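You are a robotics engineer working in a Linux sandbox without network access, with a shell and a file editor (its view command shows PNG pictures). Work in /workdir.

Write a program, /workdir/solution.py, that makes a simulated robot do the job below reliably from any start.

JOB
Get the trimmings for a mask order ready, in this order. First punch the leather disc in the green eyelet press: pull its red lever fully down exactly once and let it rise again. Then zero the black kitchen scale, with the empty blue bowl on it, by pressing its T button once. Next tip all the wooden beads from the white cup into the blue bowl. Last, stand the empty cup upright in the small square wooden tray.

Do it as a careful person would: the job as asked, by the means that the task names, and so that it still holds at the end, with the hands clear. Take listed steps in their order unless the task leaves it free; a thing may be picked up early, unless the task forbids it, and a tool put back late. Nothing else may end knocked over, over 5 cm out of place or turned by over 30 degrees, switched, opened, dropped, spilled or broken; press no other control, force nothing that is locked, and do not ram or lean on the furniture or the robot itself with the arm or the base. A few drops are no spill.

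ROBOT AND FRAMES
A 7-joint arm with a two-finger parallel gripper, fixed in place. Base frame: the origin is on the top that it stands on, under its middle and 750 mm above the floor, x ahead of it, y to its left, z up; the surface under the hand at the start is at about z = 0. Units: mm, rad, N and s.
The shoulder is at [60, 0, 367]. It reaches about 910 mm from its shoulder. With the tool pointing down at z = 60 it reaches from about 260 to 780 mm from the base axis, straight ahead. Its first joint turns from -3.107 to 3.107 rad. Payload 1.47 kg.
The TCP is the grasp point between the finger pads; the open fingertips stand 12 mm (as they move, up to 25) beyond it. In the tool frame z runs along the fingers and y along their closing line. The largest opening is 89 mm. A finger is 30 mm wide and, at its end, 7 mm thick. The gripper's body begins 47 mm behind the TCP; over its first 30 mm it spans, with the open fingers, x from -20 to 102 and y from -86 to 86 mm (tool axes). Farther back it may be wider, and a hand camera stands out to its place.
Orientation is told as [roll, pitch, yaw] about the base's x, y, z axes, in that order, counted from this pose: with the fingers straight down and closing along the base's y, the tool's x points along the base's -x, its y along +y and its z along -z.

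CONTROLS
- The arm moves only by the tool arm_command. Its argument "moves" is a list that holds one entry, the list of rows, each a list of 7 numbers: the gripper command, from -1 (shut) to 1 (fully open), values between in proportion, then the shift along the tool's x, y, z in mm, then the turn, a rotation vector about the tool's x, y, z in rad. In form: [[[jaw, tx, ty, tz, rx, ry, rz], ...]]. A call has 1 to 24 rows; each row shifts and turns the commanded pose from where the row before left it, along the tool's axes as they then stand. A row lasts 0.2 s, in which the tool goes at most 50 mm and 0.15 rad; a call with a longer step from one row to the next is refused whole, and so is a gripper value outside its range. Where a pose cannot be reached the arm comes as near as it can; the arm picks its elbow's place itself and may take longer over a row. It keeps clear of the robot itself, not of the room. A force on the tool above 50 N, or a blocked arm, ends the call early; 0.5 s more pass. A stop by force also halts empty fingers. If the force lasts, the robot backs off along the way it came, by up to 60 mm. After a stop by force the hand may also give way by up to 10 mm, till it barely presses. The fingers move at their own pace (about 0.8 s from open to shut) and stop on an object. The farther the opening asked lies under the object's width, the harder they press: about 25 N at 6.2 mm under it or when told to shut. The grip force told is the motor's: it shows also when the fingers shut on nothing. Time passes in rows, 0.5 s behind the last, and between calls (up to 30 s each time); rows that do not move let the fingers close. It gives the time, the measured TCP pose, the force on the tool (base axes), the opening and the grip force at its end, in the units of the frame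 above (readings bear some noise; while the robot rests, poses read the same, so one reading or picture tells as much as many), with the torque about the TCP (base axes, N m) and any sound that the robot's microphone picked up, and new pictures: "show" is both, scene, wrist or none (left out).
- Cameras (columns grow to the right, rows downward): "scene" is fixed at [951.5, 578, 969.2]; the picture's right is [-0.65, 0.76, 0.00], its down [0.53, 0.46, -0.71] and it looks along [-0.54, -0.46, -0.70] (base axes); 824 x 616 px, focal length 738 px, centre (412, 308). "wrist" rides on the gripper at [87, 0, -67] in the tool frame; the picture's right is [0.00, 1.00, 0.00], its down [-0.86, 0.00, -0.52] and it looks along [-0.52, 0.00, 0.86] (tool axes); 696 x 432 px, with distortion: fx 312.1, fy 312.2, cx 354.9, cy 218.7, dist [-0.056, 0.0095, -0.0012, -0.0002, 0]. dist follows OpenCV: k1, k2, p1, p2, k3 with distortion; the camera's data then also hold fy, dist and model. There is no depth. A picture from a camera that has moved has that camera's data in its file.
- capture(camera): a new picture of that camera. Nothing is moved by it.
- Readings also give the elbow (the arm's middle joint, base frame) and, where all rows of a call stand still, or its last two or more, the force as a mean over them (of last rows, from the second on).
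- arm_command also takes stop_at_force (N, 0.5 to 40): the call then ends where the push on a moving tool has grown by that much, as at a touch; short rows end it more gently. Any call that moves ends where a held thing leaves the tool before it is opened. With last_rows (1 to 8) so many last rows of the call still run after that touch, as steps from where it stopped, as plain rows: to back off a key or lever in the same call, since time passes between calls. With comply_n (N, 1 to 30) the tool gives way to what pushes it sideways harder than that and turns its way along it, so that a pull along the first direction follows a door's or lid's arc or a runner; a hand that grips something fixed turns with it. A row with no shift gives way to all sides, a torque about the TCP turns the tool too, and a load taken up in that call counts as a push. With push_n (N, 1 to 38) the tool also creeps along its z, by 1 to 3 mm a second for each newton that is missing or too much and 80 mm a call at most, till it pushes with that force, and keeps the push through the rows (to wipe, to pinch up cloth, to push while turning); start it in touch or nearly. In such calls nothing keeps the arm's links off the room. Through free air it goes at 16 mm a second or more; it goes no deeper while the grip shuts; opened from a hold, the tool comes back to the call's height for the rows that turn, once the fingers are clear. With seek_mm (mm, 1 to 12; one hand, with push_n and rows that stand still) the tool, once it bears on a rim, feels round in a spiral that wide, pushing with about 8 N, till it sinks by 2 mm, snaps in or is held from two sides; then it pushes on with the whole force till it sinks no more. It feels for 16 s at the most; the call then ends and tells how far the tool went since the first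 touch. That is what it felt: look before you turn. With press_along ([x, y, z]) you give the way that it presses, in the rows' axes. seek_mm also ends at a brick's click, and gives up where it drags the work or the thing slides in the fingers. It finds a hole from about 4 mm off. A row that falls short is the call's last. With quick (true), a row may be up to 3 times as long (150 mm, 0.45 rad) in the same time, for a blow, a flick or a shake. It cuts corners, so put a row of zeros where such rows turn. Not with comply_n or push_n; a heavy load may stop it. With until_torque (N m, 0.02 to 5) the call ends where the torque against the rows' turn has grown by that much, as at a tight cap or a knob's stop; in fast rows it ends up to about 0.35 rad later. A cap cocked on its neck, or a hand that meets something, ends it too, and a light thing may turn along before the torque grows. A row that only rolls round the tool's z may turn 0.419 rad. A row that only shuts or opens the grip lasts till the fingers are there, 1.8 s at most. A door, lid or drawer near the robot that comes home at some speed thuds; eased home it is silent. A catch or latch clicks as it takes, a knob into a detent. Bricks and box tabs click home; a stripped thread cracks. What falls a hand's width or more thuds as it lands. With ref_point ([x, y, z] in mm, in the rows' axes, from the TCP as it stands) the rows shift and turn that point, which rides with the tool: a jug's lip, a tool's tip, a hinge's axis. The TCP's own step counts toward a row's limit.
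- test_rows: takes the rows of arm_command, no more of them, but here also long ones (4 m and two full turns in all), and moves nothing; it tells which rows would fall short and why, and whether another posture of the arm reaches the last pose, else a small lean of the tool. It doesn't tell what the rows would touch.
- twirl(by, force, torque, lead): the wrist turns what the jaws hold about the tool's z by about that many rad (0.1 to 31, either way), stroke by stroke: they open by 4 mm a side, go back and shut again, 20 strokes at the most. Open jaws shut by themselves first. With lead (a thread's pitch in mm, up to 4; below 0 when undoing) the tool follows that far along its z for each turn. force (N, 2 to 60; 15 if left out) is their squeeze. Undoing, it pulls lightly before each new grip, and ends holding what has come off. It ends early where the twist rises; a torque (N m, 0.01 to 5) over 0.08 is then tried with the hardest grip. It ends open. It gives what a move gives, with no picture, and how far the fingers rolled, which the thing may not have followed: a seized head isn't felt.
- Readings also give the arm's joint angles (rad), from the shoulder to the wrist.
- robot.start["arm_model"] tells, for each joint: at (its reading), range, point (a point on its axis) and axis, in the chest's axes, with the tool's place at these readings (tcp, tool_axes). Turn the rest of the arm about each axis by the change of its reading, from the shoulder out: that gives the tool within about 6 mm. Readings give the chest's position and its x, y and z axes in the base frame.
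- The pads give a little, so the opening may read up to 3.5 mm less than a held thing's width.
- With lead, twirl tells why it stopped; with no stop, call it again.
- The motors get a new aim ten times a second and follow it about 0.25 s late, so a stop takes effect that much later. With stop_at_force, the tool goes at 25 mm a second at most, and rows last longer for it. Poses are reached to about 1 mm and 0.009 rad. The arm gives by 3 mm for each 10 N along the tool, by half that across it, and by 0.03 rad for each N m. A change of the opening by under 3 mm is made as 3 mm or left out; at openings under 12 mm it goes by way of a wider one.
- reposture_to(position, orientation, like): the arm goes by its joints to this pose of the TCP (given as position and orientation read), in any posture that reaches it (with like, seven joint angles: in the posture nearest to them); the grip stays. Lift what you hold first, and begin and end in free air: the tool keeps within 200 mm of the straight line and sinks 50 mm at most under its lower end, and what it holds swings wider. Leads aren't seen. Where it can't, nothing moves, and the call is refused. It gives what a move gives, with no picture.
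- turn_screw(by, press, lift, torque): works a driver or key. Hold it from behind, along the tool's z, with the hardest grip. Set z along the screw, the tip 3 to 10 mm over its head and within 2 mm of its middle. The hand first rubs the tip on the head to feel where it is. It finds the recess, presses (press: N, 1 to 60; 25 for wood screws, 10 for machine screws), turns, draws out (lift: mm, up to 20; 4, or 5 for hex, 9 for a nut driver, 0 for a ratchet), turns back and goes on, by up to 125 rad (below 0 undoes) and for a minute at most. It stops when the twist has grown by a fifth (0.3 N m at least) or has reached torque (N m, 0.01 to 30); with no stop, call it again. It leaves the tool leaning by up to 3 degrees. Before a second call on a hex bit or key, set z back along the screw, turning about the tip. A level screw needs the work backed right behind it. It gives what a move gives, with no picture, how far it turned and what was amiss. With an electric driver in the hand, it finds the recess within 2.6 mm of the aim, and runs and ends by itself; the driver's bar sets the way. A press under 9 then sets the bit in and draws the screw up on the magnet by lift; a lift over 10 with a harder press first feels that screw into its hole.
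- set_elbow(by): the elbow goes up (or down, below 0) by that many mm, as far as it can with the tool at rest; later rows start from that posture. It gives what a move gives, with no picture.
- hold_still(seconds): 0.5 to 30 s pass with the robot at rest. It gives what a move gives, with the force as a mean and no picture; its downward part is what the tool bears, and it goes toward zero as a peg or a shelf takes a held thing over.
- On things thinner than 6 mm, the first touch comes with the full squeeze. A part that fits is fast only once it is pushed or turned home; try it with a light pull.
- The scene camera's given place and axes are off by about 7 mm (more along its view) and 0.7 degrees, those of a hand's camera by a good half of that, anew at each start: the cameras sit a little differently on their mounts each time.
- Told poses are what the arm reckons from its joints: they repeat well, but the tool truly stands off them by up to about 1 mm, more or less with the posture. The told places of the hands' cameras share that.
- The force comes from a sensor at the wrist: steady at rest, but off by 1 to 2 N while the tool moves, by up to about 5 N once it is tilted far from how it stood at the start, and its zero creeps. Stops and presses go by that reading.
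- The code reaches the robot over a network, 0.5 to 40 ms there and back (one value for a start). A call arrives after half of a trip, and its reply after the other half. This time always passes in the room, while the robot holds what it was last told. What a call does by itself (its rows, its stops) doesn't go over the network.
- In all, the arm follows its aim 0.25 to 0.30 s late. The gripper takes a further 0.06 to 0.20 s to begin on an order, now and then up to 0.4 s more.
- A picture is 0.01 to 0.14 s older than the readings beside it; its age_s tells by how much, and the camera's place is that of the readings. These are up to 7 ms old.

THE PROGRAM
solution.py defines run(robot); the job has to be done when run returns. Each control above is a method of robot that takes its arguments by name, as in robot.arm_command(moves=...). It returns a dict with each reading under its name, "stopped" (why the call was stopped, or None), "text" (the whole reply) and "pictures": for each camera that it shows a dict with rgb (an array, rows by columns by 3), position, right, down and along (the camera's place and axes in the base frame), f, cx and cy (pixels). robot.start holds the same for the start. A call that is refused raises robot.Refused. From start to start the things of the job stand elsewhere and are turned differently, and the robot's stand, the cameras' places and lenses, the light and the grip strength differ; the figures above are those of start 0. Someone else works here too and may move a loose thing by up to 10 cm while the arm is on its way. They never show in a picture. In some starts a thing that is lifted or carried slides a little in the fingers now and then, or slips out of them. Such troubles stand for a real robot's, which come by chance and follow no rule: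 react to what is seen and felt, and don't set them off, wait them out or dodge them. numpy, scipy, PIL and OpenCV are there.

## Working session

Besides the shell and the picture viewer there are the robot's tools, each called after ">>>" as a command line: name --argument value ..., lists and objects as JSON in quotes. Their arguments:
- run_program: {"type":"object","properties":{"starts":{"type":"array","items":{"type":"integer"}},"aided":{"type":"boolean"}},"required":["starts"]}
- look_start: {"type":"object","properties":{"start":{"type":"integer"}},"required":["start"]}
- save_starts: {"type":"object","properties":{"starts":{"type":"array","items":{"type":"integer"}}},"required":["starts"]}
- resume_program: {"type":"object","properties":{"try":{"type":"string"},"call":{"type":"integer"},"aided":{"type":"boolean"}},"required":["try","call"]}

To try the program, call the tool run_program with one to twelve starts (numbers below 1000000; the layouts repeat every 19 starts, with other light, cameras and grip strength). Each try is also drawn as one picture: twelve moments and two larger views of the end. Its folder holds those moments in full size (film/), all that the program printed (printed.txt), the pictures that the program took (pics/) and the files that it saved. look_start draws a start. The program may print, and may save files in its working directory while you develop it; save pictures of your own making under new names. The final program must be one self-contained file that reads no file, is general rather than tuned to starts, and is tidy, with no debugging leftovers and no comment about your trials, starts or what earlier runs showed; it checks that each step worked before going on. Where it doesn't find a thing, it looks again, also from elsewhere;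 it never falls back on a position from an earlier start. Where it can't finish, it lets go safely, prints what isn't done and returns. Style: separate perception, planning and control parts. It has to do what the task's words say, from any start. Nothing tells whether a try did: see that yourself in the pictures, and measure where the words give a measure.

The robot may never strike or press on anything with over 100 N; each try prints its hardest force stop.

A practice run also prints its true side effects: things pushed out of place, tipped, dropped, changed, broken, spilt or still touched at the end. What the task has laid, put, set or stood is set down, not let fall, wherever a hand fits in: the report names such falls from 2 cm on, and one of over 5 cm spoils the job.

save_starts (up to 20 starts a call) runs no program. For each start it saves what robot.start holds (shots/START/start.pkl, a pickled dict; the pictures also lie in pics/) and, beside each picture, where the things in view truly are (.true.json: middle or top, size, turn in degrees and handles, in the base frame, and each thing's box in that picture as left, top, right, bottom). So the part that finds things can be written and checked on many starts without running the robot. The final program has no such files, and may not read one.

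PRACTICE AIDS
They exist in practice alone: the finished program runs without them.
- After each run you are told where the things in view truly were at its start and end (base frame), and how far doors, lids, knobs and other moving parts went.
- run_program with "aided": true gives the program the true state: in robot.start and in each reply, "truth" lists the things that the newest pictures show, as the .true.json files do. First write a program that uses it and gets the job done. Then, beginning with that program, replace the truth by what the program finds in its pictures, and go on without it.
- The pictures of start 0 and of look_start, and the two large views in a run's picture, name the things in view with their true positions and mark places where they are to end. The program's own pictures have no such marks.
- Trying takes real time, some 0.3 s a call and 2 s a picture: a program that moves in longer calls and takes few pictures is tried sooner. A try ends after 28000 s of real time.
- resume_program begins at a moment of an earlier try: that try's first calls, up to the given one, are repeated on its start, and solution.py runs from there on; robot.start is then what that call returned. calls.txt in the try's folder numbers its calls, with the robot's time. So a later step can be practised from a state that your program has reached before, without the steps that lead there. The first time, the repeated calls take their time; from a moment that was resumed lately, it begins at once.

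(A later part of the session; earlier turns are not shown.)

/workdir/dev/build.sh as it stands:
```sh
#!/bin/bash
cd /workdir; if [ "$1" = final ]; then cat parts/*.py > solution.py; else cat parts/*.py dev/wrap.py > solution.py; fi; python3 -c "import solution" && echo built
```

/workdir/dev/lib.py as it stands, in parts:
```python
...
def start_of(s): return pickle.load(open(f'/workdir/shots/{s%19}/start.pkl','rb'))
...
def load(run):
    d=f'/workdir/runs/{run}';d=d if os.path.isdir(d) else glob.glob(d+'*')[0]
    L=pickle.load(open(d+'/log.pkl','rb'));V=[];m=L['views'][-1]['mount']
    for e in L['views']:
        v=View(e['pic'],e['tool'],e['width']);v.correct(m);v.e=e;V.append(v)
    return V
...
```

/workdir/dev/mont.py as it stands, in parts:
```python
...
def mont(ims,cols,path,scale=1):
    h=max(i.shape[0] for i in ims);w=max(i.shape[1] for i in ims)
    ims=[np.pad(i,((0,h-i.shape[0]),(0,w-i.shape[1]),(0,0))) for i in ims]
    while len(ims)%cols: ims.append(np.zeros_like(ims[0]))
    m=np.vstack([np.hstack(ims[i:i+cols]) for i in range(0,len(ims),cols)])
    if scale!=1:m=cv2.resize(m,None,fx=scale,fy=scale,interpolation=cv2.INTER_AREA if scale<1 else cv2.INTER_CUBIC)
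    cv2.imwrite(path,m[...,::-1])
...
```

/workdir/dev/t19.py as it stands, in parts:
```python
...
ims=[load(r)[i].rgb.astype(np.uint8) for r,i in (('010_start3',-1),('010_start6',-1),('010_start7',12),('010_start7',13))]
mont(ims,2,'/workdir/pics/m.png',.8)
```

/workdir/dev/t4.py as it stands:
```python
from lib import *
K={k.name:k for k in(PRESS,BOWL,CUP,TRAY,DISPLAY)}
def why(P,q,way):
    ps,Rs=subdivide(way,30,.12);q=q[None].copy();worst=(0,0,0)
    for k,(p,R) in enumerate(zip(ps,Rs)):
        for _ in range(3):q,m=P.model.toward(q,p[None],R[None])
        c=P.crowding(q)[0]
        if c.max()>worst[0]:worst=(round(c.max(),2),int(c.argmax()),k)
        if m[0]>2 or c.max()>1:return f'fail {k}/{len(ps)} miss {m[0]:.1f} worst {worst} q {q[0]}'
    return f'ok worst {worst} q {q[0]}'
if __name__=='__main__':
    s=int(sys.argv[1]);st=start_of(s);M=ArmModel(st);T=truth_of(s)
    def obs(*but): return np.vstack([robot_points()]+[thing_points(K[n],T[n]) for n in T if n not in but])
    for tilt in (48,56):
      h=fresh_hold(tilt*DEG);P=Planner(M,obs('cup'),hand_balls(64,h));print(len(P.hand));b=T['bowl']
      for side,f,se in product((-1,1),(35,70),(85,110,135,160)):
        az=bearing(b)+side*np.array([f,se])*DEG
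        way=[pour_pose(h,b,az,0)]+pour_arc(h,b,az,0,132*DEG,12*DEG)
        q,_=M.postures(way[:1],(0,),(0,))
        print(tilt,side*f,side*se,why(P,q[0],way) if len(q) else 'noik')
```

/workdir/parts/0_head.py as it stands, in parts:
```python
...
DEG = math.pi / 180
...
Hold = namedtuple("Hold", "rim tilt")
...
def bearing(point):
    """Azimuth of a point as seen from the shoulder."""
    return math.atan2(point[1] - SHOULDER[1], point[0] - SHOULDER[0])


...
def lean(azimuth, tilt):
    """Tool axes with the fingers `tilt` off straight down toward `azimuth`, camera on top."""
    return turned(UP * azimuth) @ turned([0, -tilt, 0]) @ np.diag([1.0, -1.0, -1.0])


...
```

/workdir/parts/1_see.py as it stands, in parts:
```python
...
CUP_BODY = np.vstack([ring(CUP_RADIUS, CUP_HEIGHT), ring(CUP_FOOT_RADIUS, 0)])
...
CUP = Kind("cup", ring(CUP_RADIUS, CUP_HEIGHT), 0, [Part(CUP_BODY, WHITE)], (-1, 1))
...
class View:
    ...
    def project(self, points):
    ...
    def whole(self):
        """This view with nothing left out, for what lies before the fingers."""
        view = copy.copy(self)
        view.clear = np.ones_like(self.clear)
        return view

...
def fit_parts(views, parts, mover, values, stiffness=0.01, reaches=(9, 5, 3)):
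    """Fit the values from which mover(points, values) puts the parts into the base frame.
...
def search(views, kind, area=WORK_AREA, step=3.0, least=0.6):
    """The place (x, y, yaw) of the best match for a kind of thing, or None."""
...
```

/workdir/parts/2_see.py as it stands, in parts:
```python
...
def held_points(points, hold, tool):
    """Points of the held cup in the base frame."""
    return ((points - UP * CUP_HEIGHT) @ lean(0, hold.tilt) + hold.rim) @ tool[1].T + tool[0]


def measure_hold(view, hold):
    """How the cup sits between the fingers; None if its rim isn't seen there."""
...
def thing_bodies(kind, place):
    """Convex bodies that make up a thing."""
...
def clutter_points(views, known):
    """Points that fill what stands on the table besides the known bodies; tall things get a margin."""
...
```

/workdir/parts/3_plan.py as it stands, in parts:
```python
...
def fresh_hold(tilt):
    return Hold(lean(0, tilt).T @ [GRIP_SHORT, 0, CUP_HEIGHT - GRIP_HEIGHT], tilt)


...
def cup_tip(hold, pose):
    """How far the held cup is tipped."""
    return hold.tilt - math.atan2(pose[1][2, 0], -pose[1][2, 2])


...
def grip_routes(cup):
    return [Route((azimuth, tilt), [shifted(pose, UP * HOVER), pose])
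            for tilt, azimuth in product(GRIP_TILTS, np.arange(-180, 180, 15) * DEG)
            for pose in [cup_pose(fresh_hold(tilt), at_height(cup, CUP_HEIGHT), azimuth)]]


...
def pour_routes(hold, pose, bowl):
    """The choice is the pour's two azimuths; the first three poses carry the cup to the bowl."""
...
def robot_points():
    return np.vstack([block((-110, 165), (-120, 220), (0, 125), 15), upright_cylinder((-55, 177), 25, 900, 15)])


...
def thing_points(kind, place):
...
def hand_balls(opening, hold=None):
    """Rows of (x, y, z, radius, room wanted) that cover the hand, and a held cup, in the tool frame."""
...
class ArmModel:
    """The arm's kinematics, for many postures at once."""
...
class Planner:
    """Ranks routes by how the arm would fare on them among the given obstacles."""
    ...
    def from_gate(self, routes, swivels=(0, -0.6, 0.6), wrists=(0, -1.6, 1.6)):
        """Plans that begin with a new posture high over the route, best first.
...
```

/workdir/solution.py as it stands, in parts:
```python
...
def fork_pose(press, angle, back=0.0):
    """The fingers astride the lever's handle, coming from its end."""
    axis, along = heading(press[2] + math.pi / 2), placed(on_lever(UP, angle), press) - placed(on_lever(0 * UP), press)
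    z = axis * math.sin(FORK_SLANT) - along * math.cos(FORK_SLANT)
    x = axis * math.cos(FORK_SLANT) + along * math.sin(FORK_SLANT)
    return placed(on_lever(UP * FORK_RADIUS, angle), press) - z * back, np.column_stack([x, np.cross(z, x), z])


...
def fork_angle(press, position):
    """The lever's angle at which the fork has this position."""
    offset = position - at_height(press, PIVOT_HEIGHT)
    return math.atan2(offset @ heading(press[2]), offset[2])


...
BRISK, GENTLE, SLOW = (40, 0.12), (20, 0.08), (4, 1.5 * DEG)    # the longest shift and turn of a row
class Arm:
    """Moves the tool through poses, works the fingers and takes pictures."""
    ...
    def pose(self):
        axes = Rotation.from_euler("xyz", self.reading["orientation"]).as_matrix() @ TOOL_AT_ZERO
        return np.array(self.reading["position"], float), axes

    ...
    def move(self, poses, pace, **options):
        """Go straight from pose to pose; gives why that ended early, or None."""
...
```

```bash
cd /workdir/dev && cat > t21.py <<'E'
from t4 import *
V=load('010_start7');pl=V[7].e['places'];S=V[:7];known=[b for n in pl for b in thing_bodies(K[n],pl[n])];cl=clutter_points(S,known)
M=ArmModel(start_of(7));print(M.limits)
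obs=np.vstack([robot_points(),cl]+[thing_points(K[n],pl[n]) for n in pl if n!='cup']);P=Planner(M,obs,hand_balls(81))
G=P.from_gate(grip_routes(pl['cup']))
for g in [g for g in G if abs(g.choice[0]-165*DEG)<.01 and g.choice[1]>50*DEG][:3]:
    print(g.cost,g.end);h=fresh_hold(g.choice[1]);PP=Planner(M,obs,hand_balls(66,h))
    for r in pour_routes(h,g.poses[-1],pl['bowl'])[27:]:
        if abs(r.choice[1]-bearing(pl['bowl'])-120*DEG)<.01:print('  ',r.choice/DEG,why(PP,g.end,[g.poses[-1]]+r.poses))
E
python3 t21.py| sed 's/np.float64//g;s/array//g'
```

```text
[[-3.05 -2.02 -3.05 -0.05 -3.05 -1.66 -3.05]
 [ 3.05  2.06  3.05  3.16  3.05  3.11  3.05]]
3.1496528919007236 [ 0.01  0.83  0.52  2.2   0.32  0.97 -2.63]
   [ 40.05 135.05] fail 58/59 miss 0.0 worst ((1.25), 45, 58) q [ 1.32  1.23 -0.91  1.74 -0.84  0.67 -0.76]
   [ 40.05 135.05] fail 60/61 miss 0.0 worst ((1.2), 45, 60) q [ 1.27  1.18 -0.85  1.73 -0.93  0.72 -0.71]
   [ 40.05 135.05] fail 60/61 miss 0.0 worst ((1.25), 45, 60) q [ 1.32  1.24 -0.91  1.74 -0.83  0.67 -0.76]
   [ 70.05 135.05] fail 50/51 miss 0.0 worst ((1.27), 45, 50) q [ 1.36  1.28 -0.97  1.75 -0.74  0.63 -0.81]
   [ 70.05 135.05] fail 54/55 miss 0.0 worst ((1.26), 45, 54) q [ 1.33  1.25 -0.93  1.75 -0.8   0.65 -0.78]
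   [ 70.05 135.05] fail 54/55 miss 0.0 worst ((1.27), 45, 54) q [ 1.36  1.29 -0.97  1.75 -0.73  0.62 -0.82]
   [100.05 135.05] fail 47/48 miss 0.0 worst ((1.27), 45, 47) q [ 1.34  1.26 -0.94  1.75 -0.79  0.64 -0.79]
   [100.05 135.05] fail 49/50 miss 0.0 worst ((1.25), 45, 49) q [ 1.32  1.24 -0.91  1.74 -0.83  0.67 -0.76]
   [100.05 135.05] fail 49/50 miss 0.0 worst ((1.27), 45, 49) q [ 1.35  1.27 -0.95  1.75 -0.77  0.64 -0.8 ]
3.157544788835324 [-0.02  0.84  0.55  2.2   0.28  0.96 -2.61]
   [ 40.05 135.05] fail 58/59 miss 0.0 worst ((1.22), 45, 58) q [ 1.28  1.19 -0.86  1.73 -0.91  0.71 -0.72]
   [ 40.05 135.05] fail 60/61 miss 0.0 worst ((1.16), 45, 60) q [ 1.23  1.15 -0.8   1.73 -1.    0.76 -0.68]
   [ 40.05 135.05] fail 60/61 miss 0.0 worst ((1.22), 45, 60) q [ 1.28  1.2  -0.87  1.73 -0.91  0.7  -0.72]
   [ 70.05 135.05] fail 50/51 miss 0.0 worst ((1.26), 45, 50) q [ 1.32  1.24 -0.92  1.74 -0.82  0.66 -0.77]
   [ 70.05 135.05] fail 54/55 miss 0.0 worst ((1.23), 45, 54) q [ 1.3   1.21 -0.89  1.74 -0.88  0.69 -0.74]
   [ 70.05 135.05] fail 54/55 miss 0.0 worst ((1.26), 45, 54) q [ 1.33  1.25 -0.93  1.75 -0.81  0.66 -0.77]
   [100.05 135.05] fail 47/48 miss 0.0 worst ((1.24), 45, 47) q [ 1.3   1.21 -0.89  1.74 -0.87  0.69 -0.74]
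   [100.05 135.05] fail 49/50 miss 0.0 worst ((1.22), 45, 49) q [ 1.28  1.19 -0.86  1.73 -0.92  0.71 -0.72]
   [100.05 135.05] fail 49/50 miss 0.0 worst ((1.24), 45, 49) q [ 1.31  1.22 -0.9   1.74 -0.86  0.68 -0.75]
3.2582214543380617 [-0.46  1.17  0.9   2.2  -0.31  0.97 -2.16]
   [ 40.05 135.05] ok worst ((0.6), 45, 58) q [ 0.78  0.94 -0.22  1.69 -1.47  1.14 -0.55]
   [ 40.05 135.05] ok worst ((0.59), 45, 60) q [ 0.78  0.93 -0.21  1.69 -1.47  1.15 -0.55]
   [ 40.05 135.05] ok worst ((0.67), 45, 60) q [ 0.84  0.95 -0.29  1.69 -1.43  1.1  -0.56]
   [ 70.05 135.05] ok worst ((0.42), 45, 50) q [ 0.65  0.92 -0.04  1.69 -1.57  1.25 -0.55]
   [ 70.05 135.05] ok worst ((0.43), 45, 54) q [ 0.66  0.92 -0.06  1.69 -1.56  1.24 -0.55]
   [ 70.05 135.05] ok worst ((0.45), 45, 54) q [ 0.67  0.92 -0.07  1.69 -1.55  1.23 -0.55]
   [100.05 135.05] ok worst ((0.35), 45, 47) q [ 0.59  0.92  0.02  1.69 -1.61  1.29 -0.55]
   [100.05 135.05] ok worst ((0.36), 45, 49) q [ 0.6   0.92  0.01  1.69 -1.6   1.28 -0.55]
   [100.05 135.05] ok worst ((0.36), 45, 49) q [ 0.6   0.92  0.01  1.69 -1.6   1.28 -0.55]
```

```bash
cd /workdir && dev/build.sh && cat > dev/sum.py <<'E'
import sys,glob,re,os
for d in sorted(glob.glob(f'/workdir/runs/{sys.argv[1]}_start*'),key=lambda d:int(d.split('start')[1])):
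    s=int(d.split('start')[1])
    if not os.path.exists(d+'/events.txt'):print(s,'no events');continue
    L=open(d+'/events.txt').read().replace('np.float64','').split('\n');g=lambda k:[l.strip() for l in L if k in l]
    H=[re.findall(r'-?\d+\.\d*',l)[:3] for l in g('  hold (')];H=[[float(x) for x in h] for h in H]
    grips=[re.findall(r'-?\d+\.\d*',l)[:3] for l in g('grip plan')]
    pl=[re.search(r'plan (\S+).*?\(\(?(-?[\d.]+)',l) for l in g('  plan ') if 'None' not in l[-6:]]
    print(s,f'L{s%19}','views',len(g('  view')),'grip',*['/'.join(x) for x in grips],'maxcost',max([float(m[2]) for m in pl if m]or[0]),'zero',*[l.split()[-1] for l in g('reads_zero')],'T',*['-' if 'None' in l else '+' for l in g('  button')],'beads',*[l.split()[-1][0] for l in g('  beads')],'nohold',len(g('hold None')),'last',H and H[-1],*g('SETBACK'),*g('Traceback'),*[l[-40:] for l in g('  move') if 'STOP' in l and 'stop_at' not in l])
E
```

```text
built
```

>>> run_program --starts '[19,20,21,22,23,24,26,27,28,29,11,31]' --aided true

```text
start 19: the program ran to its end; ended at 1 s after 1 calls; force stops 0; side effects: none; picture: runs/011_start19/film.png
truly, at the start (base frame, mm): press lever middle [386.0, 321.0, 224.0], turned to -0.0 degrees (shut 0.0, open 65.0); kitchen scale tare button middle [771.0, 56.0, 19.0], slid to -0.0 (shut 0.0, open 2.0); bead cup middle [347.0, 195.0, 30.0], turned 11.0 degrees; sorting bowl middle [659.0, 90.0, 41.0], turned 45.0 degrees; wooden tray top [699.0, -192.0, 4.0], turned -32.0 degrees
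truly, at the end (base frame, mm): press lever middle [386.0, 321.0, 224.0], turned to -0.0 degrees (shut 0.0, open 65.0); kitchen scale tare button middle [771.0, 56.0, 19.0], slid to -0.0 (shut 0.0, open 2.0); bead cup middle [347.0, 195.0, 30.0], turned 11.0 degrees; sorting bowl middle [659.0, 90.0, 41.0], turned 45.0 degrees; wooden tray top [699.0, -192.0, 4.0], turned -32.0 degrees
truly, parts that move: press lever turns from 0 (shut) to 65 (open) degrees: -0 at the start, -0 to -0 on the way, -0 at the end; kitchen scale tare button slides from 0 (shut) to 2 (open) mm: -0 at the start, -0 to -0 on the way, -0 at the end
Stopped: no clear way to another posture. Not done: find the things; punch the leather disc; zero the scale; tip the beads into the bowl; stand the cup in the tray.

start 20: the program ran to its end; ended at 174 s after 97 calls; force stops 0; side effects: none; picture: runs/011_start20/film.png
truly, at the start (base frame, mm): press lever middle [500.0, 254.0, 224.0], turned to -0.0 degrees (shut 0.0, open 65.0); kitchen scale tare button middle [585.0, -206.0, 19.0], slid to -0.0 (shut 0.0, open 2.0); bead cup middle [376.0, 144.0, 30.0], turned 159.0 degrees; sorting bowl middle [530.0, -102.0, 41.0], turned 0.0 degrees; wooden tray top [618.0, -364.0, 4.0], turned -114.0 degrees
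truly, at the end (base frame, mm): press lever middle [500.0, 254.0, 224.0], turned to -0.0 degrees (shut 0.0, open 65.0); kitchen scale tare button middle [585.0, -206.0, 19.0], slid to -0.0 (shut 0.0, open 2.0); bead cup middle [616.0, -365.0, 34.0], turned 51.0 degrees; sorting bowl middle [503.0, -147.0, 41.0], turned 2.0 degrees; wooden tray top [618.0, -364.0, 4.0], turned -114.0 degrees
truly, parts that move: press lever turns from 0 (shut) to 65 (open) degrees: -0 at the start, -0 to 65 on the way, -0 at the end; kitchen scale tare button slides from 0 (shut) to 2 (open) mm: -0 at the start, -0 to 1.5 on the way, -0 at the end; press ram slides from 0 (shut) to 24 (open) mm: -0 at the start, -0 to 23.5 on the way, -0 at the end; roll of sticky tape turns from 0 (shut) to 360 (open) degrees: 0 at the start, 0 to 0 on the way, 0 at the end; zero key slides from 0 (shut) to 2 (open) mm: -0 at the start, -0 to -0 on the way, -0 at the end; count key slides from 0 (shut) to 2 (open) mm: -0 at the start, -0 to -0 on the way, -0 at the end

start 21: the program ran to its end; ended at 182 s after 93 calls; force stops 0; side effects: none; picture: runs/011_start21/film.png
truly, at the start (base frame, mm): press lever middle [386.0, 392.0, 224.0], turned to -0.0 degrees (shut 0.0, open 65.0); kitchen scale tare button middle [771.0, 126.0, 19.0], slid to -0.0 (shut 0.0, open 2.0); bead cup middle [350.0, 227.0, 30.0], turned -84.0 degrees; sorting bowl middle [659.0, 161.0, 41.0], turned 45.0 degrees; wooden tray top [827.0, -40.0, 4.0], turned 46.0 degrees
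truly, at the end (base frame, mm): press lever middle [386.0, 392.0, 224.0], turned to -0.0 degrees (shut 0.0, open 65.0); kitchen scale tare button middle [771.0, 126.0, 19.0], slid to -0.0 (shut 0.0, open 2.0); bead cup middle [819.0, -38.0, 34.0], turned 124.0 degrees; sorting bowl middle [659.0, 161.0, 41.0], turned 45.0 degrees; wooden tray top [827.0, -40.0, 4.0], turned 46.0 degrees
truly, parts that move: press lever turns from 0 (shut) to 65 (open) degrees: -0 at the start, -0 to 63.9 on the way, -0 at the end; kitchen scale tare button slides from 0 (shut) to 2 (open) mm: -0 at the start, -0 to 1.4 on the way, -0 at the end; press ram slides from 0 (shut) to 24 (open) mm: -0 at the start, -0 to 23.1 on the way, -0 at the end; roll of sticky tape turns from 0 (shut) to 360 (open) degrees: 0 at the start, 0 to 0 on the way, 0 at the end; zero key slides from 0 (shut) to 2 (open) mm: -0 at the start, -0 to -0 on the way, -0 at the end; count key slides from 0 (shut) to 2 (open) mm: -0 at the start, -0 to -0 on the way, -0 at the end

start 22: the program ran to its end; ended at 176 s after 92 calls; force stops 0; side effects: none; picture: runs/011_start22/film.png
truly, at the start (base frame, mm): press lever middle [500.0, 254.0, 224.0], turned to -0.0 degrees (shut 0.0, open 65.0); kitchen scale tare button middle [585.0, -206.0, 19.0], slid to -0.0 (shut 0.0, open 2.0); bead cup middle [551.0, 107.0, 30.0], turned -65.0 degrees; sorting bowl middle [530.0, -102.0, 41.0], turned 0.0 degrees; wooden tray top [610.0, -428.0, 4.0], turned 152.0 degrees; press ram middle [500.0, 240.0, 109.0], slid to -0.0 (shut 0.0, open 24.0)
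truly, at the end (base frame, mm): press lever middle [500.0, 254.0, 224.0], turned to -0.0 degrees (shut 0.0, open 65.0); kitchen scale tare button middle [585.0, -206.0, 19.0], slid to -0.0 (shut 0.0, open 2.0); bead cup middle [602.0, -427.0, 34.0], turned -162.0 degrees; sorting bowl middle [530.0, -102.0, 41.0], turned 0.0 degrees; wooden tray top [610.0, -428.0, 4.0], turned 152.0 degrees
truly, parts that move: press lever turns from 0 (shut) to 65 (open) degrees: -0 at the start, -0 to 65 on the way, -0 at the end; kitchen scale tare button slides from 0 (shut) to 2 (open) mm: -0 at the start, -0 to 1.4 on the way, -0 at the end; press ram slides from 0 (shut) to 24 (open) mm: -0 at the start, -0 to 23.5 on the way, -0 at the end; roll of sticky tape turns from 0 (shut) to 360 (open) degrees: 0 at the start, 0 to 0 on the way, 0 at the end; zero key slides from 0 (shut) to 2 (open) mm: -0 at the start, -0 to -0 on the way, -0 at the end; count key slides from 0 (shut) to 2 (open) mm: -0 at the start, -0 to -0 on the way, -0 at the end

start 23: the program ran to its end; ended at 187 s after 94 calls; force stops 0; side effects: none; picture: runs/011_start23/film.png
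truly, at the start (base frame, mm): press lever middle [421.0, 357.0, 224.0], turned to -0.0 degrees (shut 0.0, open 65.0); kitchen scale tare button middle [807.0, 91.0, 19.0], slid to -0.0 (shut 0.0, open 2.0); bead cup middle [535.0, 210.0, 30.0], turned -175.0 degrees; sorting bowl middle [694.0, 126.0, 41.0], turned 45.0 degrees; wooden tray top [795.0, -316.0, 4.0], turned 62.0 degrees
truly, at the end (base frame, mm): press lever middle [421.0, 357.0, 224.0], turned to -0.0 degrees (shut 0.0, open 65.0); kitchen scale tare button middle [807.0, 91.0, 19.0], slid to -0.0 (shut 0.0, open 2.0); bead cup middle [789.0, -314.0, 34.0], turned 72.0 degrees; sorting bowl middle [694.0, 126.0, 41.0], turned 45.0 degrees; wooden tray top [795.0, -316.0, 4.0], turned 62.0 degrees
truly, parts that move: press lever turns from 0 (shut) to 65 (open) degrees: -0 at the start, -0 to 65 on the way, -0 at the end; kitchen scale tare button slides from 0 (shut) to 2 (open) mm: -0 at the start, -0 to 1.3 on the way, -0 at the end; press ram slides from 0 (shut) to 24 (open) mm: -0 at the start, -0 to 23.5 on the way, -0 at the end; roll of sticky tape turns from 0 (shut) to 360 (open) degrees: 0 at the start, 0 to 0 on the way, 0 at the end; zero key slides from 0 (shut) to 2 (open) mm: -0 at the start, -0 to -0 on the way, -0 at the end; count key slides from 0 (shut) to 2 (open) mm: -0 at the start, -0 to -0 on the way, -0 at the end

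start 24: the program ran to its end; ended at 178 s after 94 calls; force stops 0; side effects: none; picture: runs/011_start24/film.png
truly, at the start (base frame, mm): press lever middle [386.0, 392.0, 224.0], turned to -0.0 degrees (shut 0.0, open 65.0); kitchen scale tare button middle [771.0, 126.0, 19.0], slid to -0.0 (shut 0.0, open 2.0); bead cup middle [373.0, 242.0, 30.0], turned -121.0 degrees; sorting bowl middle [659.0, 161.0, 41.0], turned 45.0 degrees; wooden tray top [839.0, 13.0, 4.0], turned 85.0 degrees
truly, at the end (base frame, mm): press lever middle [386.0, 392.0, 224.0], turned to -0.0 degrees (shut 0.0, open 65.0); kitchen scale tare button middle [771.0, 126.0, 19.0], slid to -0.0 (shut 0.0, open 2.0); bead cup middle [837.0, 13.0, 34.0], turned 84.0 degrees; sorting bowl middle [659.0, 161.0, 41.0], turned 45.0 degrees; wooden tray top [839.0, 13.0, 4.0], turned 85.0 degrees
truly, parts that move: press lever turns from 0 (shut) to 65 (open) degrees: -0 at the start, -0 to 65 on the way, -0 at the end; kitchen scale tare button slides from 0 (shut) to 2 (open) mm: -0 at the start, -0 to 1.4 on the way, -0 at the end; press ram slides from 0 (shut) to 24 (open) mm: -0 at the start, -0 to 23.5 on the way, -0 at the end; roll of sticky tape turns from 0 (shut) to 360 (open) degrees: 0 at the start, 0 to 0 on the way, 0 at the end; zero key slides from 0 (shut) to 2 (open) mm: -0 at the start, -0 to -0 on the way, -0 at the end; count key slides from 0 (shut) to 2 (open) mm: -0 at the start, -0 to -0 on the way, -0 at the end

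start 26: the program ran to its end; ended at 181 s after 96 calls; force stops 0; side effects: bead bowl was pushed out of place; picture: runs/011_start26/film.png
truly, at the start (base frame, mm): press lever middle [386.0, 392.0, 224.0], turned to -0.0 degrees (shut 0.0, open 65.0); kitchen scale tare button middle [771.0, 127.0, 19.0], slid to -0.0 (shut 0.0, open 2.0); bead cup middle [238.0, 269.0, 30.0], turned 163.0 degrees; sorting bowl middle [659.0, 161.0, 41.0], turned 45.0 degrees; wooden tray top [612.0, -225.0, 4.0], turned -58.0 degrees
truly, at the end (base frame, mm): press lever middle [386.0, 392.0, 224.0], turned to -0.0 degrees (shut 0.0, open 65.0); kitchen scale tare button middle [771.0, 127.0, 19.0], slid to -0.0 (shut 0.0, open 2.0); bead cup middle [243.0, 265.0, 30.0], turned 176.0 degrees; sorting bowl middle [716.0, 5.0, 33.0], turned 57.0 degrees; wooden tray top [612.0, -225.0, 4.0], turned -58.0 degrees; press ram middle [396.0, 382.0, 109.0], slid to -0.0 (shut 0.0, open 24.0); leather disc middle [396.0, 382.0, 75.0], turned 45.0 degrees
truly, parts that move: press lever turns from 0 (shut) to 65 (open) degrees: -0 at the start, -0 to 65 on the way, -0 at the end; kitchen scale tare button slides from 0 (shut) to 2 (open) mm: -0 at the start, -0 to 1.5 on the way, -0 at the end; press ram slides from 0 (shut) to 24 (open) mm: -0 at the start, -0 to 23.5 on the way, -0 at the end; roll of sticky tape turns from 0 (shut) to 360 (open) degrees: 0 at the start, 0 to 0 on the way, 0 at the end; zero key slides from 0 (shut) to 2 (open) mm: -0 at the start, -0 to -0 on the way, -0 at the end; count key slides from 0 (shut) to 2 (open) mm: -0 at the start, -0 to -0 on the way, -0 at the end
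Trying again: the bowl is not where it was.
Stopped: the arm fell short. Not done: tip the beads into the bowl; stand the cup in the tray.

start 27: the program ran to its end; ended at 184 s after 97 calls; force stops 0; side effects: none; picture: runs/011_start27/film.png
truly, at the start (base frame, mm): press lever middle [386.0, 392.0, 224.0], turned to -0.0 degrees (shut 0.0, open 65.0); kitchen scale tare button middle [771.0, 126.0, 19.0], slid to -0.0 (shut 0.0, open 2.0); bead cup middle [502.0, 266.0, 30.0], turned -49.0 degrees; sorting bowl middle [659.0, 161.0, 41.0], turned 45.0 degrees; wooden tray top [689.0, -108.0, 4.0], turned 19.0 degrees
truly, at the end (base frame, mm): press lever middle [386.0, 392.0, 224.0], turned to -0.0 degrees (shut 0.0, open 65.0); kitchen scale tare button middle [771.0, 126.0, 19.0], slid to -0.0 (shut 0.0, open 2.0); bead cup middle [686.0, -103.0, 34.0], turned -100.0 degrees; sorting bowl middle [670.0, 147.0, 41.0], turned 58.0 degrees; wooden tray top [689.0, -108.0, 4.0], turned 19.0 degrees
truly, parts that move: press lever turns from 0 (shut) to 65 (open) degrees: -0 at the start, -0 to 65 on the way, -0 at the end; kitchen scale tare button slides from 0 (shut) to 2 (open) mm: -0 at the start, -0 to 1.6 on the way, -0 at the end; press ram slides from 0 (shut) to 24 (open) mm: -0 at the start, -0 to 23.5 on the way, -0 at the end; roll of sticky tape turns from 0 (shut) to 360 (open) degrees: 0 at the start, 0 to 0 on the way, 0 at the end; zero key slides from 0 (shut) to 2 (open) mm: -0 at the start, -0 to -0 on the way, -0 at the end; count key slides from 0 (shut) to 2 (open) mm: -0 at the start, -0 to -0 on the way, -0 at the end

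start 28: the program ran to its end; ended at 181 s after 92 calls; force stops 0; side effects: none; picture: runs/011_start28/film.png
truly, at the start (base frame, mm): press lever middle [386.0, 392.0, 224.0], turned to -0.0 degrees (shut 0.0, open 65.0); kitchen scale tare button middle [771.0, 126.0, 19.0], slid to -0.0 (shut 0.0, open 2.0); bead cup middle [351.0, 205.0, 30.0], turned 86.0 degrees; sorting bowl middle [659.0, 161.0, 41.0], turned 45.0 degrees; wooden tray top [794.0, -106.0, 4.0], turned -99.0 degrees
truly, at the end (base frame, mm): press lever middle [386.0, 392.0, 224.0], turned to -0.0 degrees (shut 0.0, open 65.0); kitchen scale tare button middle [771.0, 126.0, 19.0], slid to -0.0 (shut 0.0, open 2.0); bead cup middle [793.0, -106.0, 34.0], turned -10.0 degrees; sorting bowl middle [659.0, 161.0, 41.0], turned 45.0 degrees; wooden tray top [794.0, -106.0, 4.0], turned -99.0 degrees
truly, parts that move: press lever turns from 0 (shut) to 65 (open) degrees: -0 at the start, -0 to 64 on the way, -0 at the end; kitchen scale tare button slides from 0 (shut) to 2 (open) mm: -0 at the start, -0 to 1.4 on the way, -0 at the end; press ram slides from 0 (shut) to 24 (open) mm: -0 at the start, -0 to 23.1 on the way, -0 at the end; roll of sticky tape turns from 0 (shut) to 360 (open) degrees: 0 at the start, 0 to 0 on the way, 0 at the end; zero key slides from 0 (shut) to 2 (open) mm: -0 at the start, -0 to -0 on the way, -0 at the end; count key slides from 0 (shut) to 2 (open) mm: -0 at the start, -0 to -0 on the way, -0 at the end

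start 29: the program ran to its end; ended at 184 s after 94 calls; force stops 0; side effects: none; picture: runs/011_start29/film.png
truly, at the start (base frame, mm): press lever middle [386.0, 392.0, 224.0], turned to -0.0 degrees (shut 0.0, open 65.0); kitchen scale tare button middle [771.0, 126.0, 19.0], slid to -0.0 (shut 0.0, open 2.0); bead cup middle [430.0, 215.0, 30.0], turned 96.0 degrees; sorting bowl middle [659.0, 161.0, 41.0], turned 45.0 degrees; wooden tray top [695.0, -261.0, 4.0], turned 101.0 degrees
truly, at the end (base frame, mm): press lever middle [386.0, 392.0, 224.0], turned to -0.0 degrees (shut 0.0, open 65.0); kitchen scale tare button middle [771.0, 126.0, 19.0], slid to -0.0 (shut 0.0, open 2.0); bead cup middle [696.0, -262.0, 34.0], turned -1.0 degrees; sorting bowl middle [659.0, 161.0, 41.0], turned 45.0 degrees; wooden tray top [695.0, -261.0, 4.0], turned 101.0 degrees
truly, parts that move: press lever turns from 0 (shut) to 65 (open) degrees: -0 at the start, -0 to 65 on the way, -0 at the end; kitchen scale tare button slides from 0 (shut) to 2 (open) mm: -0 at the start, -0 to 1.4 on the way, -0 at the end; press ram slides from 0 (shut) to 24 (open) mm: -0 at the start, -0 to 23.5 on the way, -0 at the end; roll of sticky tape turns from 0 (shut) to 360 (open) degrees: 0 at the start, 0 to 0 on the way, 0 at the end; zero key slides from 0 (shut) to 2 (open) mm: -0 at the start, -0 to -0 on the way, -0 at the end; count key slides from 0 (shut) to 2 (open) mm: -0 at the start, -0 to -0 on the way, -0 at the end

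start 11: the program ran to its end; ended at 178 s after 92 calls; force stops 0; side effects: none; picture: runs/011_start11/film.png
truly, at the start (base frame, mm): press lever middle [386.0, 392.0, 224.0], turned to -0.0 degrees (shut 0.0, open 65.0); kitchen scale tare button middle [771.0, 126.0, 19.0], slid to -0.0 (shut 0.0, open 2.0); bead cup middle [586.0, 308.0, 30.0], turned 153.0 degrees; sorting bowl middle [659.0, 161.0, 41.0], turned 45.0 degrees; wooden tray top [870.0, -74.0, 4.0], turned -27.0 degrees
truly, at the end (base frame, mm): press lever middle [386.0, 392.0, 224.0], turned to -0.0 degrees (shut 0.0, open 65.0); kitchen scale tare button middle [771.0, 126.0, 19.0], slid to -0.0 (shut 0.0, open 2.0); bead cup middle [860.0, -75.0, 34.0], turned 132.0 degrees; sorting bowl middle [659.0, 161.0, 41.0], turned 45.0 degrees; wooden tray top [870.0, -74.0, 4.0], turned -27.0 degrees
truly, parts that move: press lever turns from 0 (shut) to 65 (open) degrees: -0 at the start, -0 to 65 on the way, -0 at the end; kitchen scale tare button slides from 0 (shut) to 2 (open) mm: -0 at the start, -0 to 1.3 on the way, -0 at the end; press ram slides from 0 (shut) to 24 (open) mm: -0 at the start, -0 to 23.5 on the way, -0 at the end; roll of sticky tape turns from 0 (shut) to 360 (open) degrees: 0 at the start, 0 to 0 on the way, 0 at the end; zero key slides from 0 (shut) to 2 (open) mm: -0 at the start, -0 to -0 on the way, -0 at the end; count key slides from 0 (shut) to 2 (open) mm: -0 at the start, -0 to -0 on the way, -0 at the end

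start 31: the program ran to its end; ended at 190 s after 102 calls; force stops 0; side effects: none; picture: runs/011_start31/film.png
truly, at the start (base frame, mm): press lever middle [500.0, 254.0, 224.0], turned to -0.0 degrees (shut 0.0, open 65.0); kitchen scale tare button middle [585.0, -206.0, 19.0], slid to -0.0 (shut 0.0, open 2.0); bead cup middle [456.0, 146.0, 30.0], turned -26.0 degrees; sorting bowl middle [530.0, -102.0, 41.0], turned 0.0 degrees; wooden tray top [344.0, -400.0, 4.0], turned 153.0 degrees
truly, at the end (base frame, mm): press lever middle [500.0, 254.0, 224.0], turned to -0.0 degrees (shut 0.0, open 65.0); kitchen scale tare button middle [585.0, -206.0, 19.0], slid to -0.0 (shut 0.0, open 2.0); bead cup middle [348.0, -394.0, 34.0], turned 84.0 degrees; sorting bowl middle [530.0, -102.0, 41.0], turned 0.0 degrees; wooden tray top [344.0, -400.0, 4.0], turned 153.0 degrees
truly, parts that move: press lever turns from 0 (shut) to 65 (open) degrees: -0 at the start, -0 to 65 on the way, -0 at the end; kitchen scale tare button slides from 0 (shut) to 2 (open) mm: -0 at the start, -0 to 1.5 on the way, -0 at the end; press ram slides from 0 (shut) to 24 (open) mm: -0 at the start, -0 to 23.5 on the way, -0 at the end; roll of sticky tape turns from 0 (shut) to 360 (open) degrees: 0 at the start, 0 to 0 on the way, 0 at the end; zero key slides from 0 (shut) to 2 (open) mm: -0 at the start, -0 to -0 on the way, -0 at the end; count key slides from 0 (shut) to 2 (open) mm: -0 at the start, -0 to -0 on the way, -0 at the end
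```

```bash
cd /workdir && python3 dev/sum.py 011
```

```text
11 L11 views 25 grip 0.56/45./56. maxcost 0.88 zero True T + + beads F nohold 0 last [4.12, -0.11, 18.19]
19 L0 views 1 grip maxcost 0 zero T beads nohold 0 last [] SETBACK no clear way to another posture
20 L1 views 26 grip 0.36/135./56. maxcost 0.84 zero None T + + beads F nohold 0 last [1.73, -0.62, 19.18]
21 L2 views 25 grip 0.47/150./56. maxcost 0.72 zero True T + + beads F nohold 0 last [2.12, -0.68, 15.47]
22 L3 views 25 grip 0.37/105./56. maxcost 1.16 zero True T + + beads F nohold 0 last [1.15, -0.06, 18.86]
23 L4 views 25 grip 0.5/105./56. maxcost 2.45 zero True T + + beads F nohold 0 last [2.29, 1.15, 18.18]
24 L5 views 25 grip 0.47/150./56. maxcost 1.15 zero True T + + beads F nohold 0 last [7.93, -0.49, 25.07]
26 L7 views 24 grip 0.48/165./56. maxcost 1.07 zero True T + + beads nohold 7 last [-0.38, 0.01, 3.7] SETBACK the bowl is not where it was SETBACK the arm fell short 6, 21.4] w 64.1  STOP the arm fell short
27 L8 views 27 grip 0.46/105./56. maxcost 3.27 zero True T + + beads F nohold 0 last [1.38, -0.33, 0.81]
28 L9 views 25 grip 0.47/150./56. maxcost 0.9 zero True T + + beads F nohold 0 last [8.33, -0.52, 26.33]
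29 L10 views 25 grip 0.48/135./56. maxcost 0.78 zero True T + + beads F nohold 0 last [4.2, 1.17, 18.64]
31 L12 views 26 grip 0.46/105./56. maxcost 0.82 zero True T + + beads F F nohold 0 last [2.94, -0.32, 21.58]
```

```bash
cd /workdir && for s in 26 27; do sed -n '/grip plan/,$p' runs/011_start$s/events.txt | sed 's/np.float64//g;s/array//g' | grep -E "hold|view|note|SETB|STOP" | sed -E 's/ q \[[^]]*\]//' | cut -c1-110 | tr -s ' ' | tr '\n' ';' | cut -c1-2200; echo; echo; done; cd dev; cat > t13.py <<'E'
from t4 import *
ims=[]
for a in sys.argv[1:]:
    r,idx=a.split(':');V=load(r)
    for i in map(int,idx.split(',')):
        v=V[i];im=np.ascontiguousarray(v.rgb.astype(np.uint8));cv2.putText(im,f"{r[9:]} {i} {v.e['t']} {v.e['who'][5:30]}",(5,25),0,.7,(0,255,0),2)
        if v.e['hold']:
            h=Hold(*v.e['hold']);h=measure_hold(v,h) or h
            for p in v.project(held_points(CUP_BODY,h,v.tool)):cv2.circle(im,tuple(int(x) for x in p),1,(255,0,0),-1)
        ims.append(im)
mont(ims,3,'/workdir/pics/m.png',.7)
E
python3 t13.py 011_start26:15,16,17,18 011_start27:15,16,17,18,19
```

```text
 view 12 look<look<close_on_cup<take_cup<pour<with_cup<tip_beads; note cup [239.08 270.09 0.03]; view 13 look<look<close_on_cup<take_cup<pour<with_cup<tip_beads; note cup [239.71 269.8 0.04]; view 14 look<close_on_cup<take_cup<pour<with_cup<tip_beads; hold (([ 1.55, -0.87, 20.01]), 56.0); view 15 look<look<approach_bowl<pour<with_cup<tip_beads; hold (([ 1.55, -0.85, 20.05]), 56.0); view 16 look<look<tip<approach_bowl<pour<with_cup<tip_beads; hold None; note bowl [692.7 114.72 -0.05]; view 17 look<look<approach_bowl<pour<with_cup<tip_beads; hold None; view 18 look<look<tip<approach_bowl<pour<with_cup<tip_beads; hold None; note bowl [699.18 64.18 -0.03]; view 19 look<look<approach_bowl<pour<with_cup<tip_beads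; hold None; view 20 look<look<tip<approach_bowl<pour<with_cup<tip_beads; hold None;SETBACK the bowl is not where it was; view 21 look<look<set_down<let_go<with_cup<tip_beads; hold None; move go<set_down<let_go<with_cup<tip_beads t 168.3 p [239. 273.5 64.6] F [-1.2, 4.6, 21.4] w 64.1 STOP th;SETBACK the arm fell short; view 22 look<look<set_down<let_go; hold None; view 23 look<look<set_down<let_go; hold (([-0.38, 0.01, 3.7 ]), 56.0); move touch<set_down<let_go t 175.0 p [242.8 264.9 47.8] F [1.9, 0.0, 1.0] w 64.1 {'stop_at_force': 3} STOP ;


 view 12 look<look<close_on_cup<take_cup<pour<with_cup<tip_beads; note cup [502.81 265.62 0.01]; view 13 look<look<close_on_cup<take_cup<pour<with_cup<tip_beads; note cup [502.75 265.83 0.01]; view 14 look<close_on_cup<take_cup<pour<with_cup<tip_beads; hold (([ 1.55, -0.88, 19.13]), 56.0); view 15 look<look<approach_bowl<pour<with_cup<tip_beads; hold (([-3.8 , -2.2 , 13.95]), 56.0); view 16 look<look<tip<approach_bowl<pour<with_cup<tip_beads; hold (([ 2.36, -0.11, 0.5 ]), 56.0); note bowl [670.43 147.8 0.02]; view 17 look<look<approach_bowl<pour<with_cup<tip_beads; hold (([ 1.59, -0.63, -0.27]), 56.0); view 18 look<look<tip<approach_bowl<pour<with_cup<tip_beads; hold (([ 1.55, -0. , 0.31]), 56.0); note bowl [670.58 147.86 0.03]; view 19 look<look<tip<empty_cup<pour<with_cup<tip_beads; hold (([ 2.99, -0.45, 0.03]), 56.0); view 20 look<look<tip<empty_cup<pour<with_cup<tip_beads; hold (([ 3.25, -0.55, 0.3 ]), 56.0); view 21 look<look<tip<empty_cup<pour<with_cup<tip_beads; hold (([ 2.02, -0.68, -0.52]), 56.0); view 22 look<look<tip<empty_cup<pour<with_cup<tip_beads; hold (([1.85, 0.23, 0.24]), 56.0); view 23 look<look<stand<with_cup<stand_cup; hold (([ 1.64, -0.81, -0.55]), 56.0); note tray [ 689.07 -107.4 0.33]; view 24 look<look<set_down<stand<with_cup<stand_cup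; hold (([ 1.35, -0.28, 0.87]), 56.0); view 25 look<look<set_down<stand<with_cup<stand_cup; hold (([ 1.38, -0.33, 0.81]), 56.0); move touch<set_down<stand<with_cup<stand_cup t 176.7 p [ 686. -106.1 63.3] F [-1.1, -0.9, 1.4] w 63.6 {'s; view 26 look<look<cup_in_tray<stand<with_cup<stand_cup; note cup [ 686.68 -102.81 -0.05]; note tray [ 688.98 -107.71 0.33];
```

View /workdir/pics/m.png

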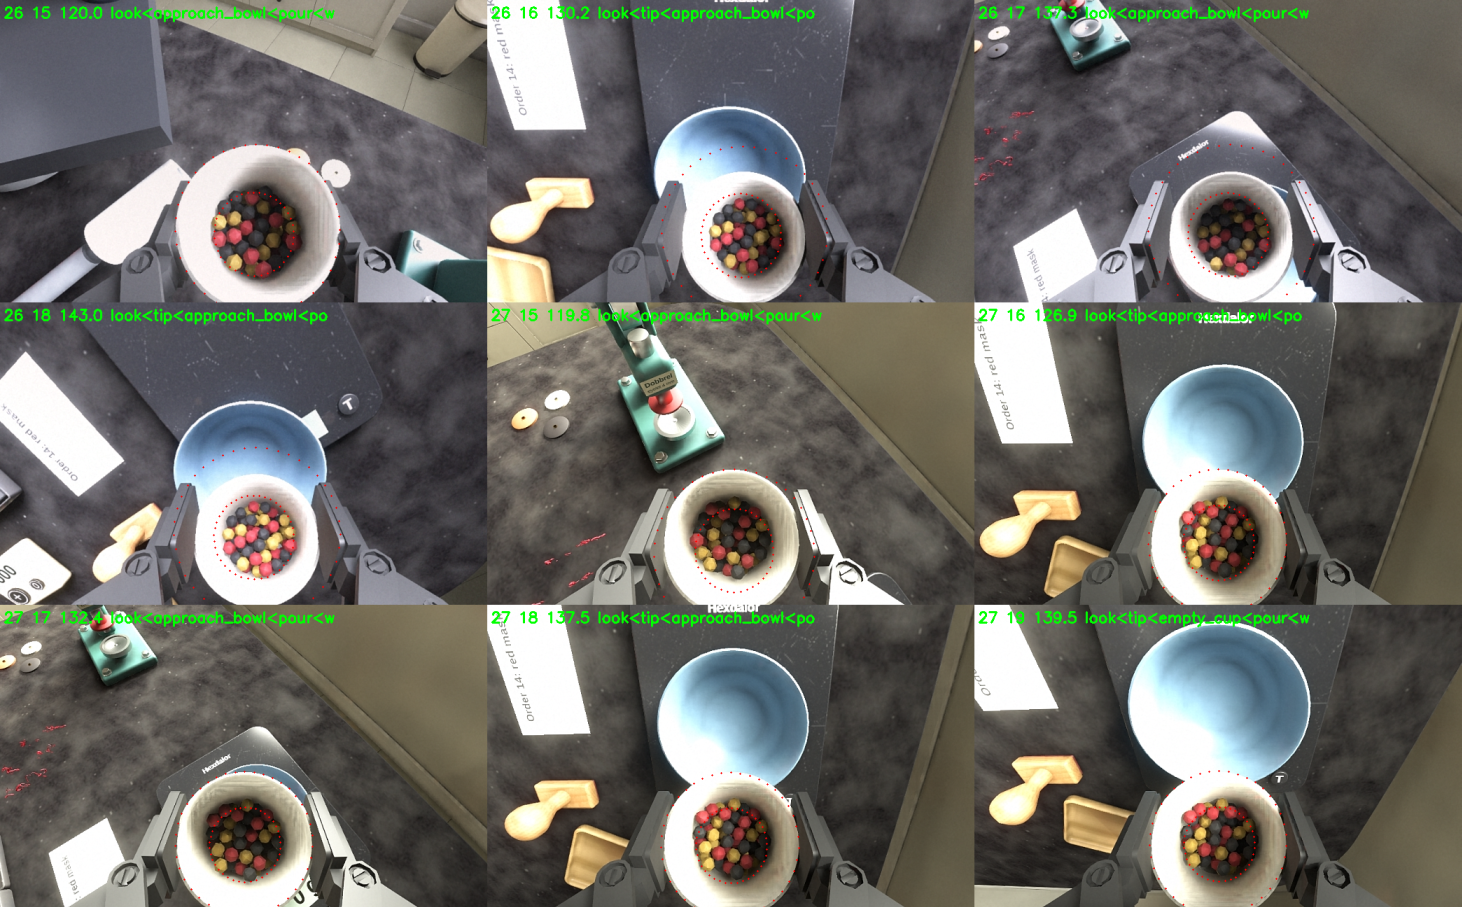

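```bash
cd /workdir/dev && cat > t22.py <<'E'
from t4 import *
def wide(v,h):
    best=(0,None)
    for dz in (0,-10,-20,-30,-38,10):
      for dx in (0,10):
        r0=fresh_hold(h.tilt).rim+lean(0,h.tilt).T@[dx,0,dz]
        rim,sup=fit_parts([v.whole()],CUP.parts,lambda p,x:held_points(p,Hold(x,h.tilt),v.tool),r0,reaches=(14,8,5,3))
        if sup[0]>best[0]:best=(sup[0],rim)
    return best
if __name__=='__main__':
  for r in sys.argv[1:]:
    V=load(r);o=[]
    for v in V:
        if v.e['hold']:
            h=Hold(*v.e['hold']);s,rim=wide(v,h);c=lean(0,h.tilt)@rim
            o.append(f"{v.e['t']:.0f}s/{cup_tip(h,v.tool)/DEG:.0f}d:{c[0]:.0f},{c[2]:.0f}({s:.1f})")
    print(r,*o)
E
python3 t22.py 011_start26 011_start27 011_start24 011_start28 011_start21 010_start3 008_start4; grep -h "touch<pull" ../runs/011_start{21,28,24,20}/events.txt | cut -c1-160;  grep -h -B1 "touch<pull" ../runs/011_start21/events.txt | cut -c1-160 | head -1
```

```text
011_start26 120s/0d:2,20(1.0) 130s/45d:0,-9(0.6) 137s/0d:0,-11(0.9) 143s/45d:-1,-11(0.6) 149s/0d:0,-11(1.0) 154s/45d:-0,-8(0.9) 167s/-0d:-0,-12(0.9) 172s/0d:-0,-7(0.9) 173s/-0d:0,2(0.9)
011_start27 120s/0d:2,-1(1.0) 127s/45d:3,-0(0.7) 132s/-0d:2,-0(1.0) 138s/45d:2,0(0.7) 140s/62d:3,-0(0.7) 146s/100d:3,0(0.9) 151s/124d:2,-1(0.8) 159s/45d:2,0(0.7) 169s/-0d:2,-1(1.0) 172s/-0d:1,1(1.0) 173s/-0d:1,1(1.0)
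011_start24 124s/0d:2,20(1.0) 131s/45d:3,20(0.8) 133s/62d:3,20(0.8) 140s/100d:4,19(0.8) 144s/124d:7,24(0.8) 153s/45d:7,25(0.8) 163s/0d:8,25(0.9) 166s/0d:8,25(0.9) 167s/0d:8,25(0.9)
011_start28 126s/0d:2,20(1.0) 135s/45d:5,22(0.9) 136s/62d:5,23(0.9) 143s/100d:5,22(0.7) 148s/124d:8,23(0.9) 156s/45d:7,24(0.9) 165s/-0d:8,26(1.0) 168s/-0d:8,27(0.9) 169s/0d:8,26(0.9)
011_start21 125s/-0d:2,16(1.0) 133s/45d:2,17(0.9) 136s/62d:3,17(0.8) 142s/100d:3,17(0.9) 147s/124d:3,17(0.8) 155s/45d:3,17(0.9) 166s/-0d:2,16(1.0) 169s/-0d:2,16(1.0) 170s/-0d:2,15(1.0)
010_start3 111s/0d:2,20(1.0) 113s/0d:2,20(1.0) 120s/45d:4,20(0.8) 128s/100d:5,20(0.9) 134s/124d:5,20(1.0) 141s/45d:7,24(0.9) 144s/-0d:6,24(0.9) 149s/-0d:10,28(1.0) 152s/-0d:10,28(0.9) 153s/-0d:10,27(0.9)
008_start4 104s/0d:3,19(1.0) 106s/0d:3,19(1.0) 114s/45d:5,21(0.9) 122s/100d:6,20(0.8) 128s/124d:6,20(0.8) 135s/45d:5,21(0.9) 139s/0d:4,20(0.9) 145s/-0d:7,23(1.0) 148s/-0d:7,22(0.9) 150s/-0d:7,22(0.9)
  move touch<pull_lever t 60.3 p [505.4 274.7 191.2] q [ 0.11  0.85 -0.04  1.7   1.24  1.7  -1.06] F [-0.9, 2.5, 2.1] w 45.0 {'stop_at_force': 13} STOP stopped 
  move touch<pull_lever t 62.5 p [505.6 271.  191.3] q [ 0.08  0.84 -0.01  1.71  1.23  1.68 -1.06] F [0.0, 0.5, 2.3] w 44.7 {'stop_at_force': 13} STOP stopped i
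  move touch<pull_lever t 60.1 p [504.6 270.7 192.6] q [ 0.08  0.83 -0.01  1.72  1.23  1.68 -1.06] F [-1.3, -0.9, 3.7] w 34.6 {'stop_at_force': 13} STOP stopped
  move touch<pull_lever t 56.8 p [497.9  84.7 192.2] q [-0.03  0.53 -0.35  2.35  1.61  1.62 -1.33] F [-1.6, 0.1, 4.8] w 34.8 {'stop_at_force': 13} STOP stopped 
  move go<pull_lever t 56.5 p [503.8 275.3 207.5] q [ 0.13  0.73 -0.04  1.77  1.21  1.6  -1.06] F [-0.5, 1.9, 2.6] w 34.4   
```

```bash
cd /workdir && grep -n "stop_at_force" runs/011_start21/calls.txt | head -1 | cut -c1-200; sed -n '20,28p' runs/011_start21/calls.txt | cut -c1-140; cat parts/*.py > solution.py; cat >> solution.py <<'E'

def run(robot):
    arm=Arm(robot);arm.opening=34;press=np.array([375.4,402.7,-45*DEG]);a=fork_angle(press,arm.pose[0]);o=[]
    for k in range(16):
        a+=0.7*DEG;r=arm.move([fork_pose(press,a)],GENTLE)
        o.append(f"{a/DEG:.1f}:{fork_angle(press,arm.pose[0])/DEG:.1f} F{arm.reading['ft_force'][2]:.0f} w{arm.width:.1f} g{arm.reading['grip_force']:.0f} {arm.reading.get('sound') or ''}{r or ''}")
        if r or arm.reading['ft_force'][2]>32:break
    print(' | '.join(o))
E
```

```text
20 24.1 s capture
21 25.8 s reposture_to
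22 25.8 s capture
23 46.3 s reposture_to
24 47.3 s arm_command
25 47.3 s capture
26 49.0 s arm_command
27 50.1 s arm_command
28 55.5 s arm_command
```

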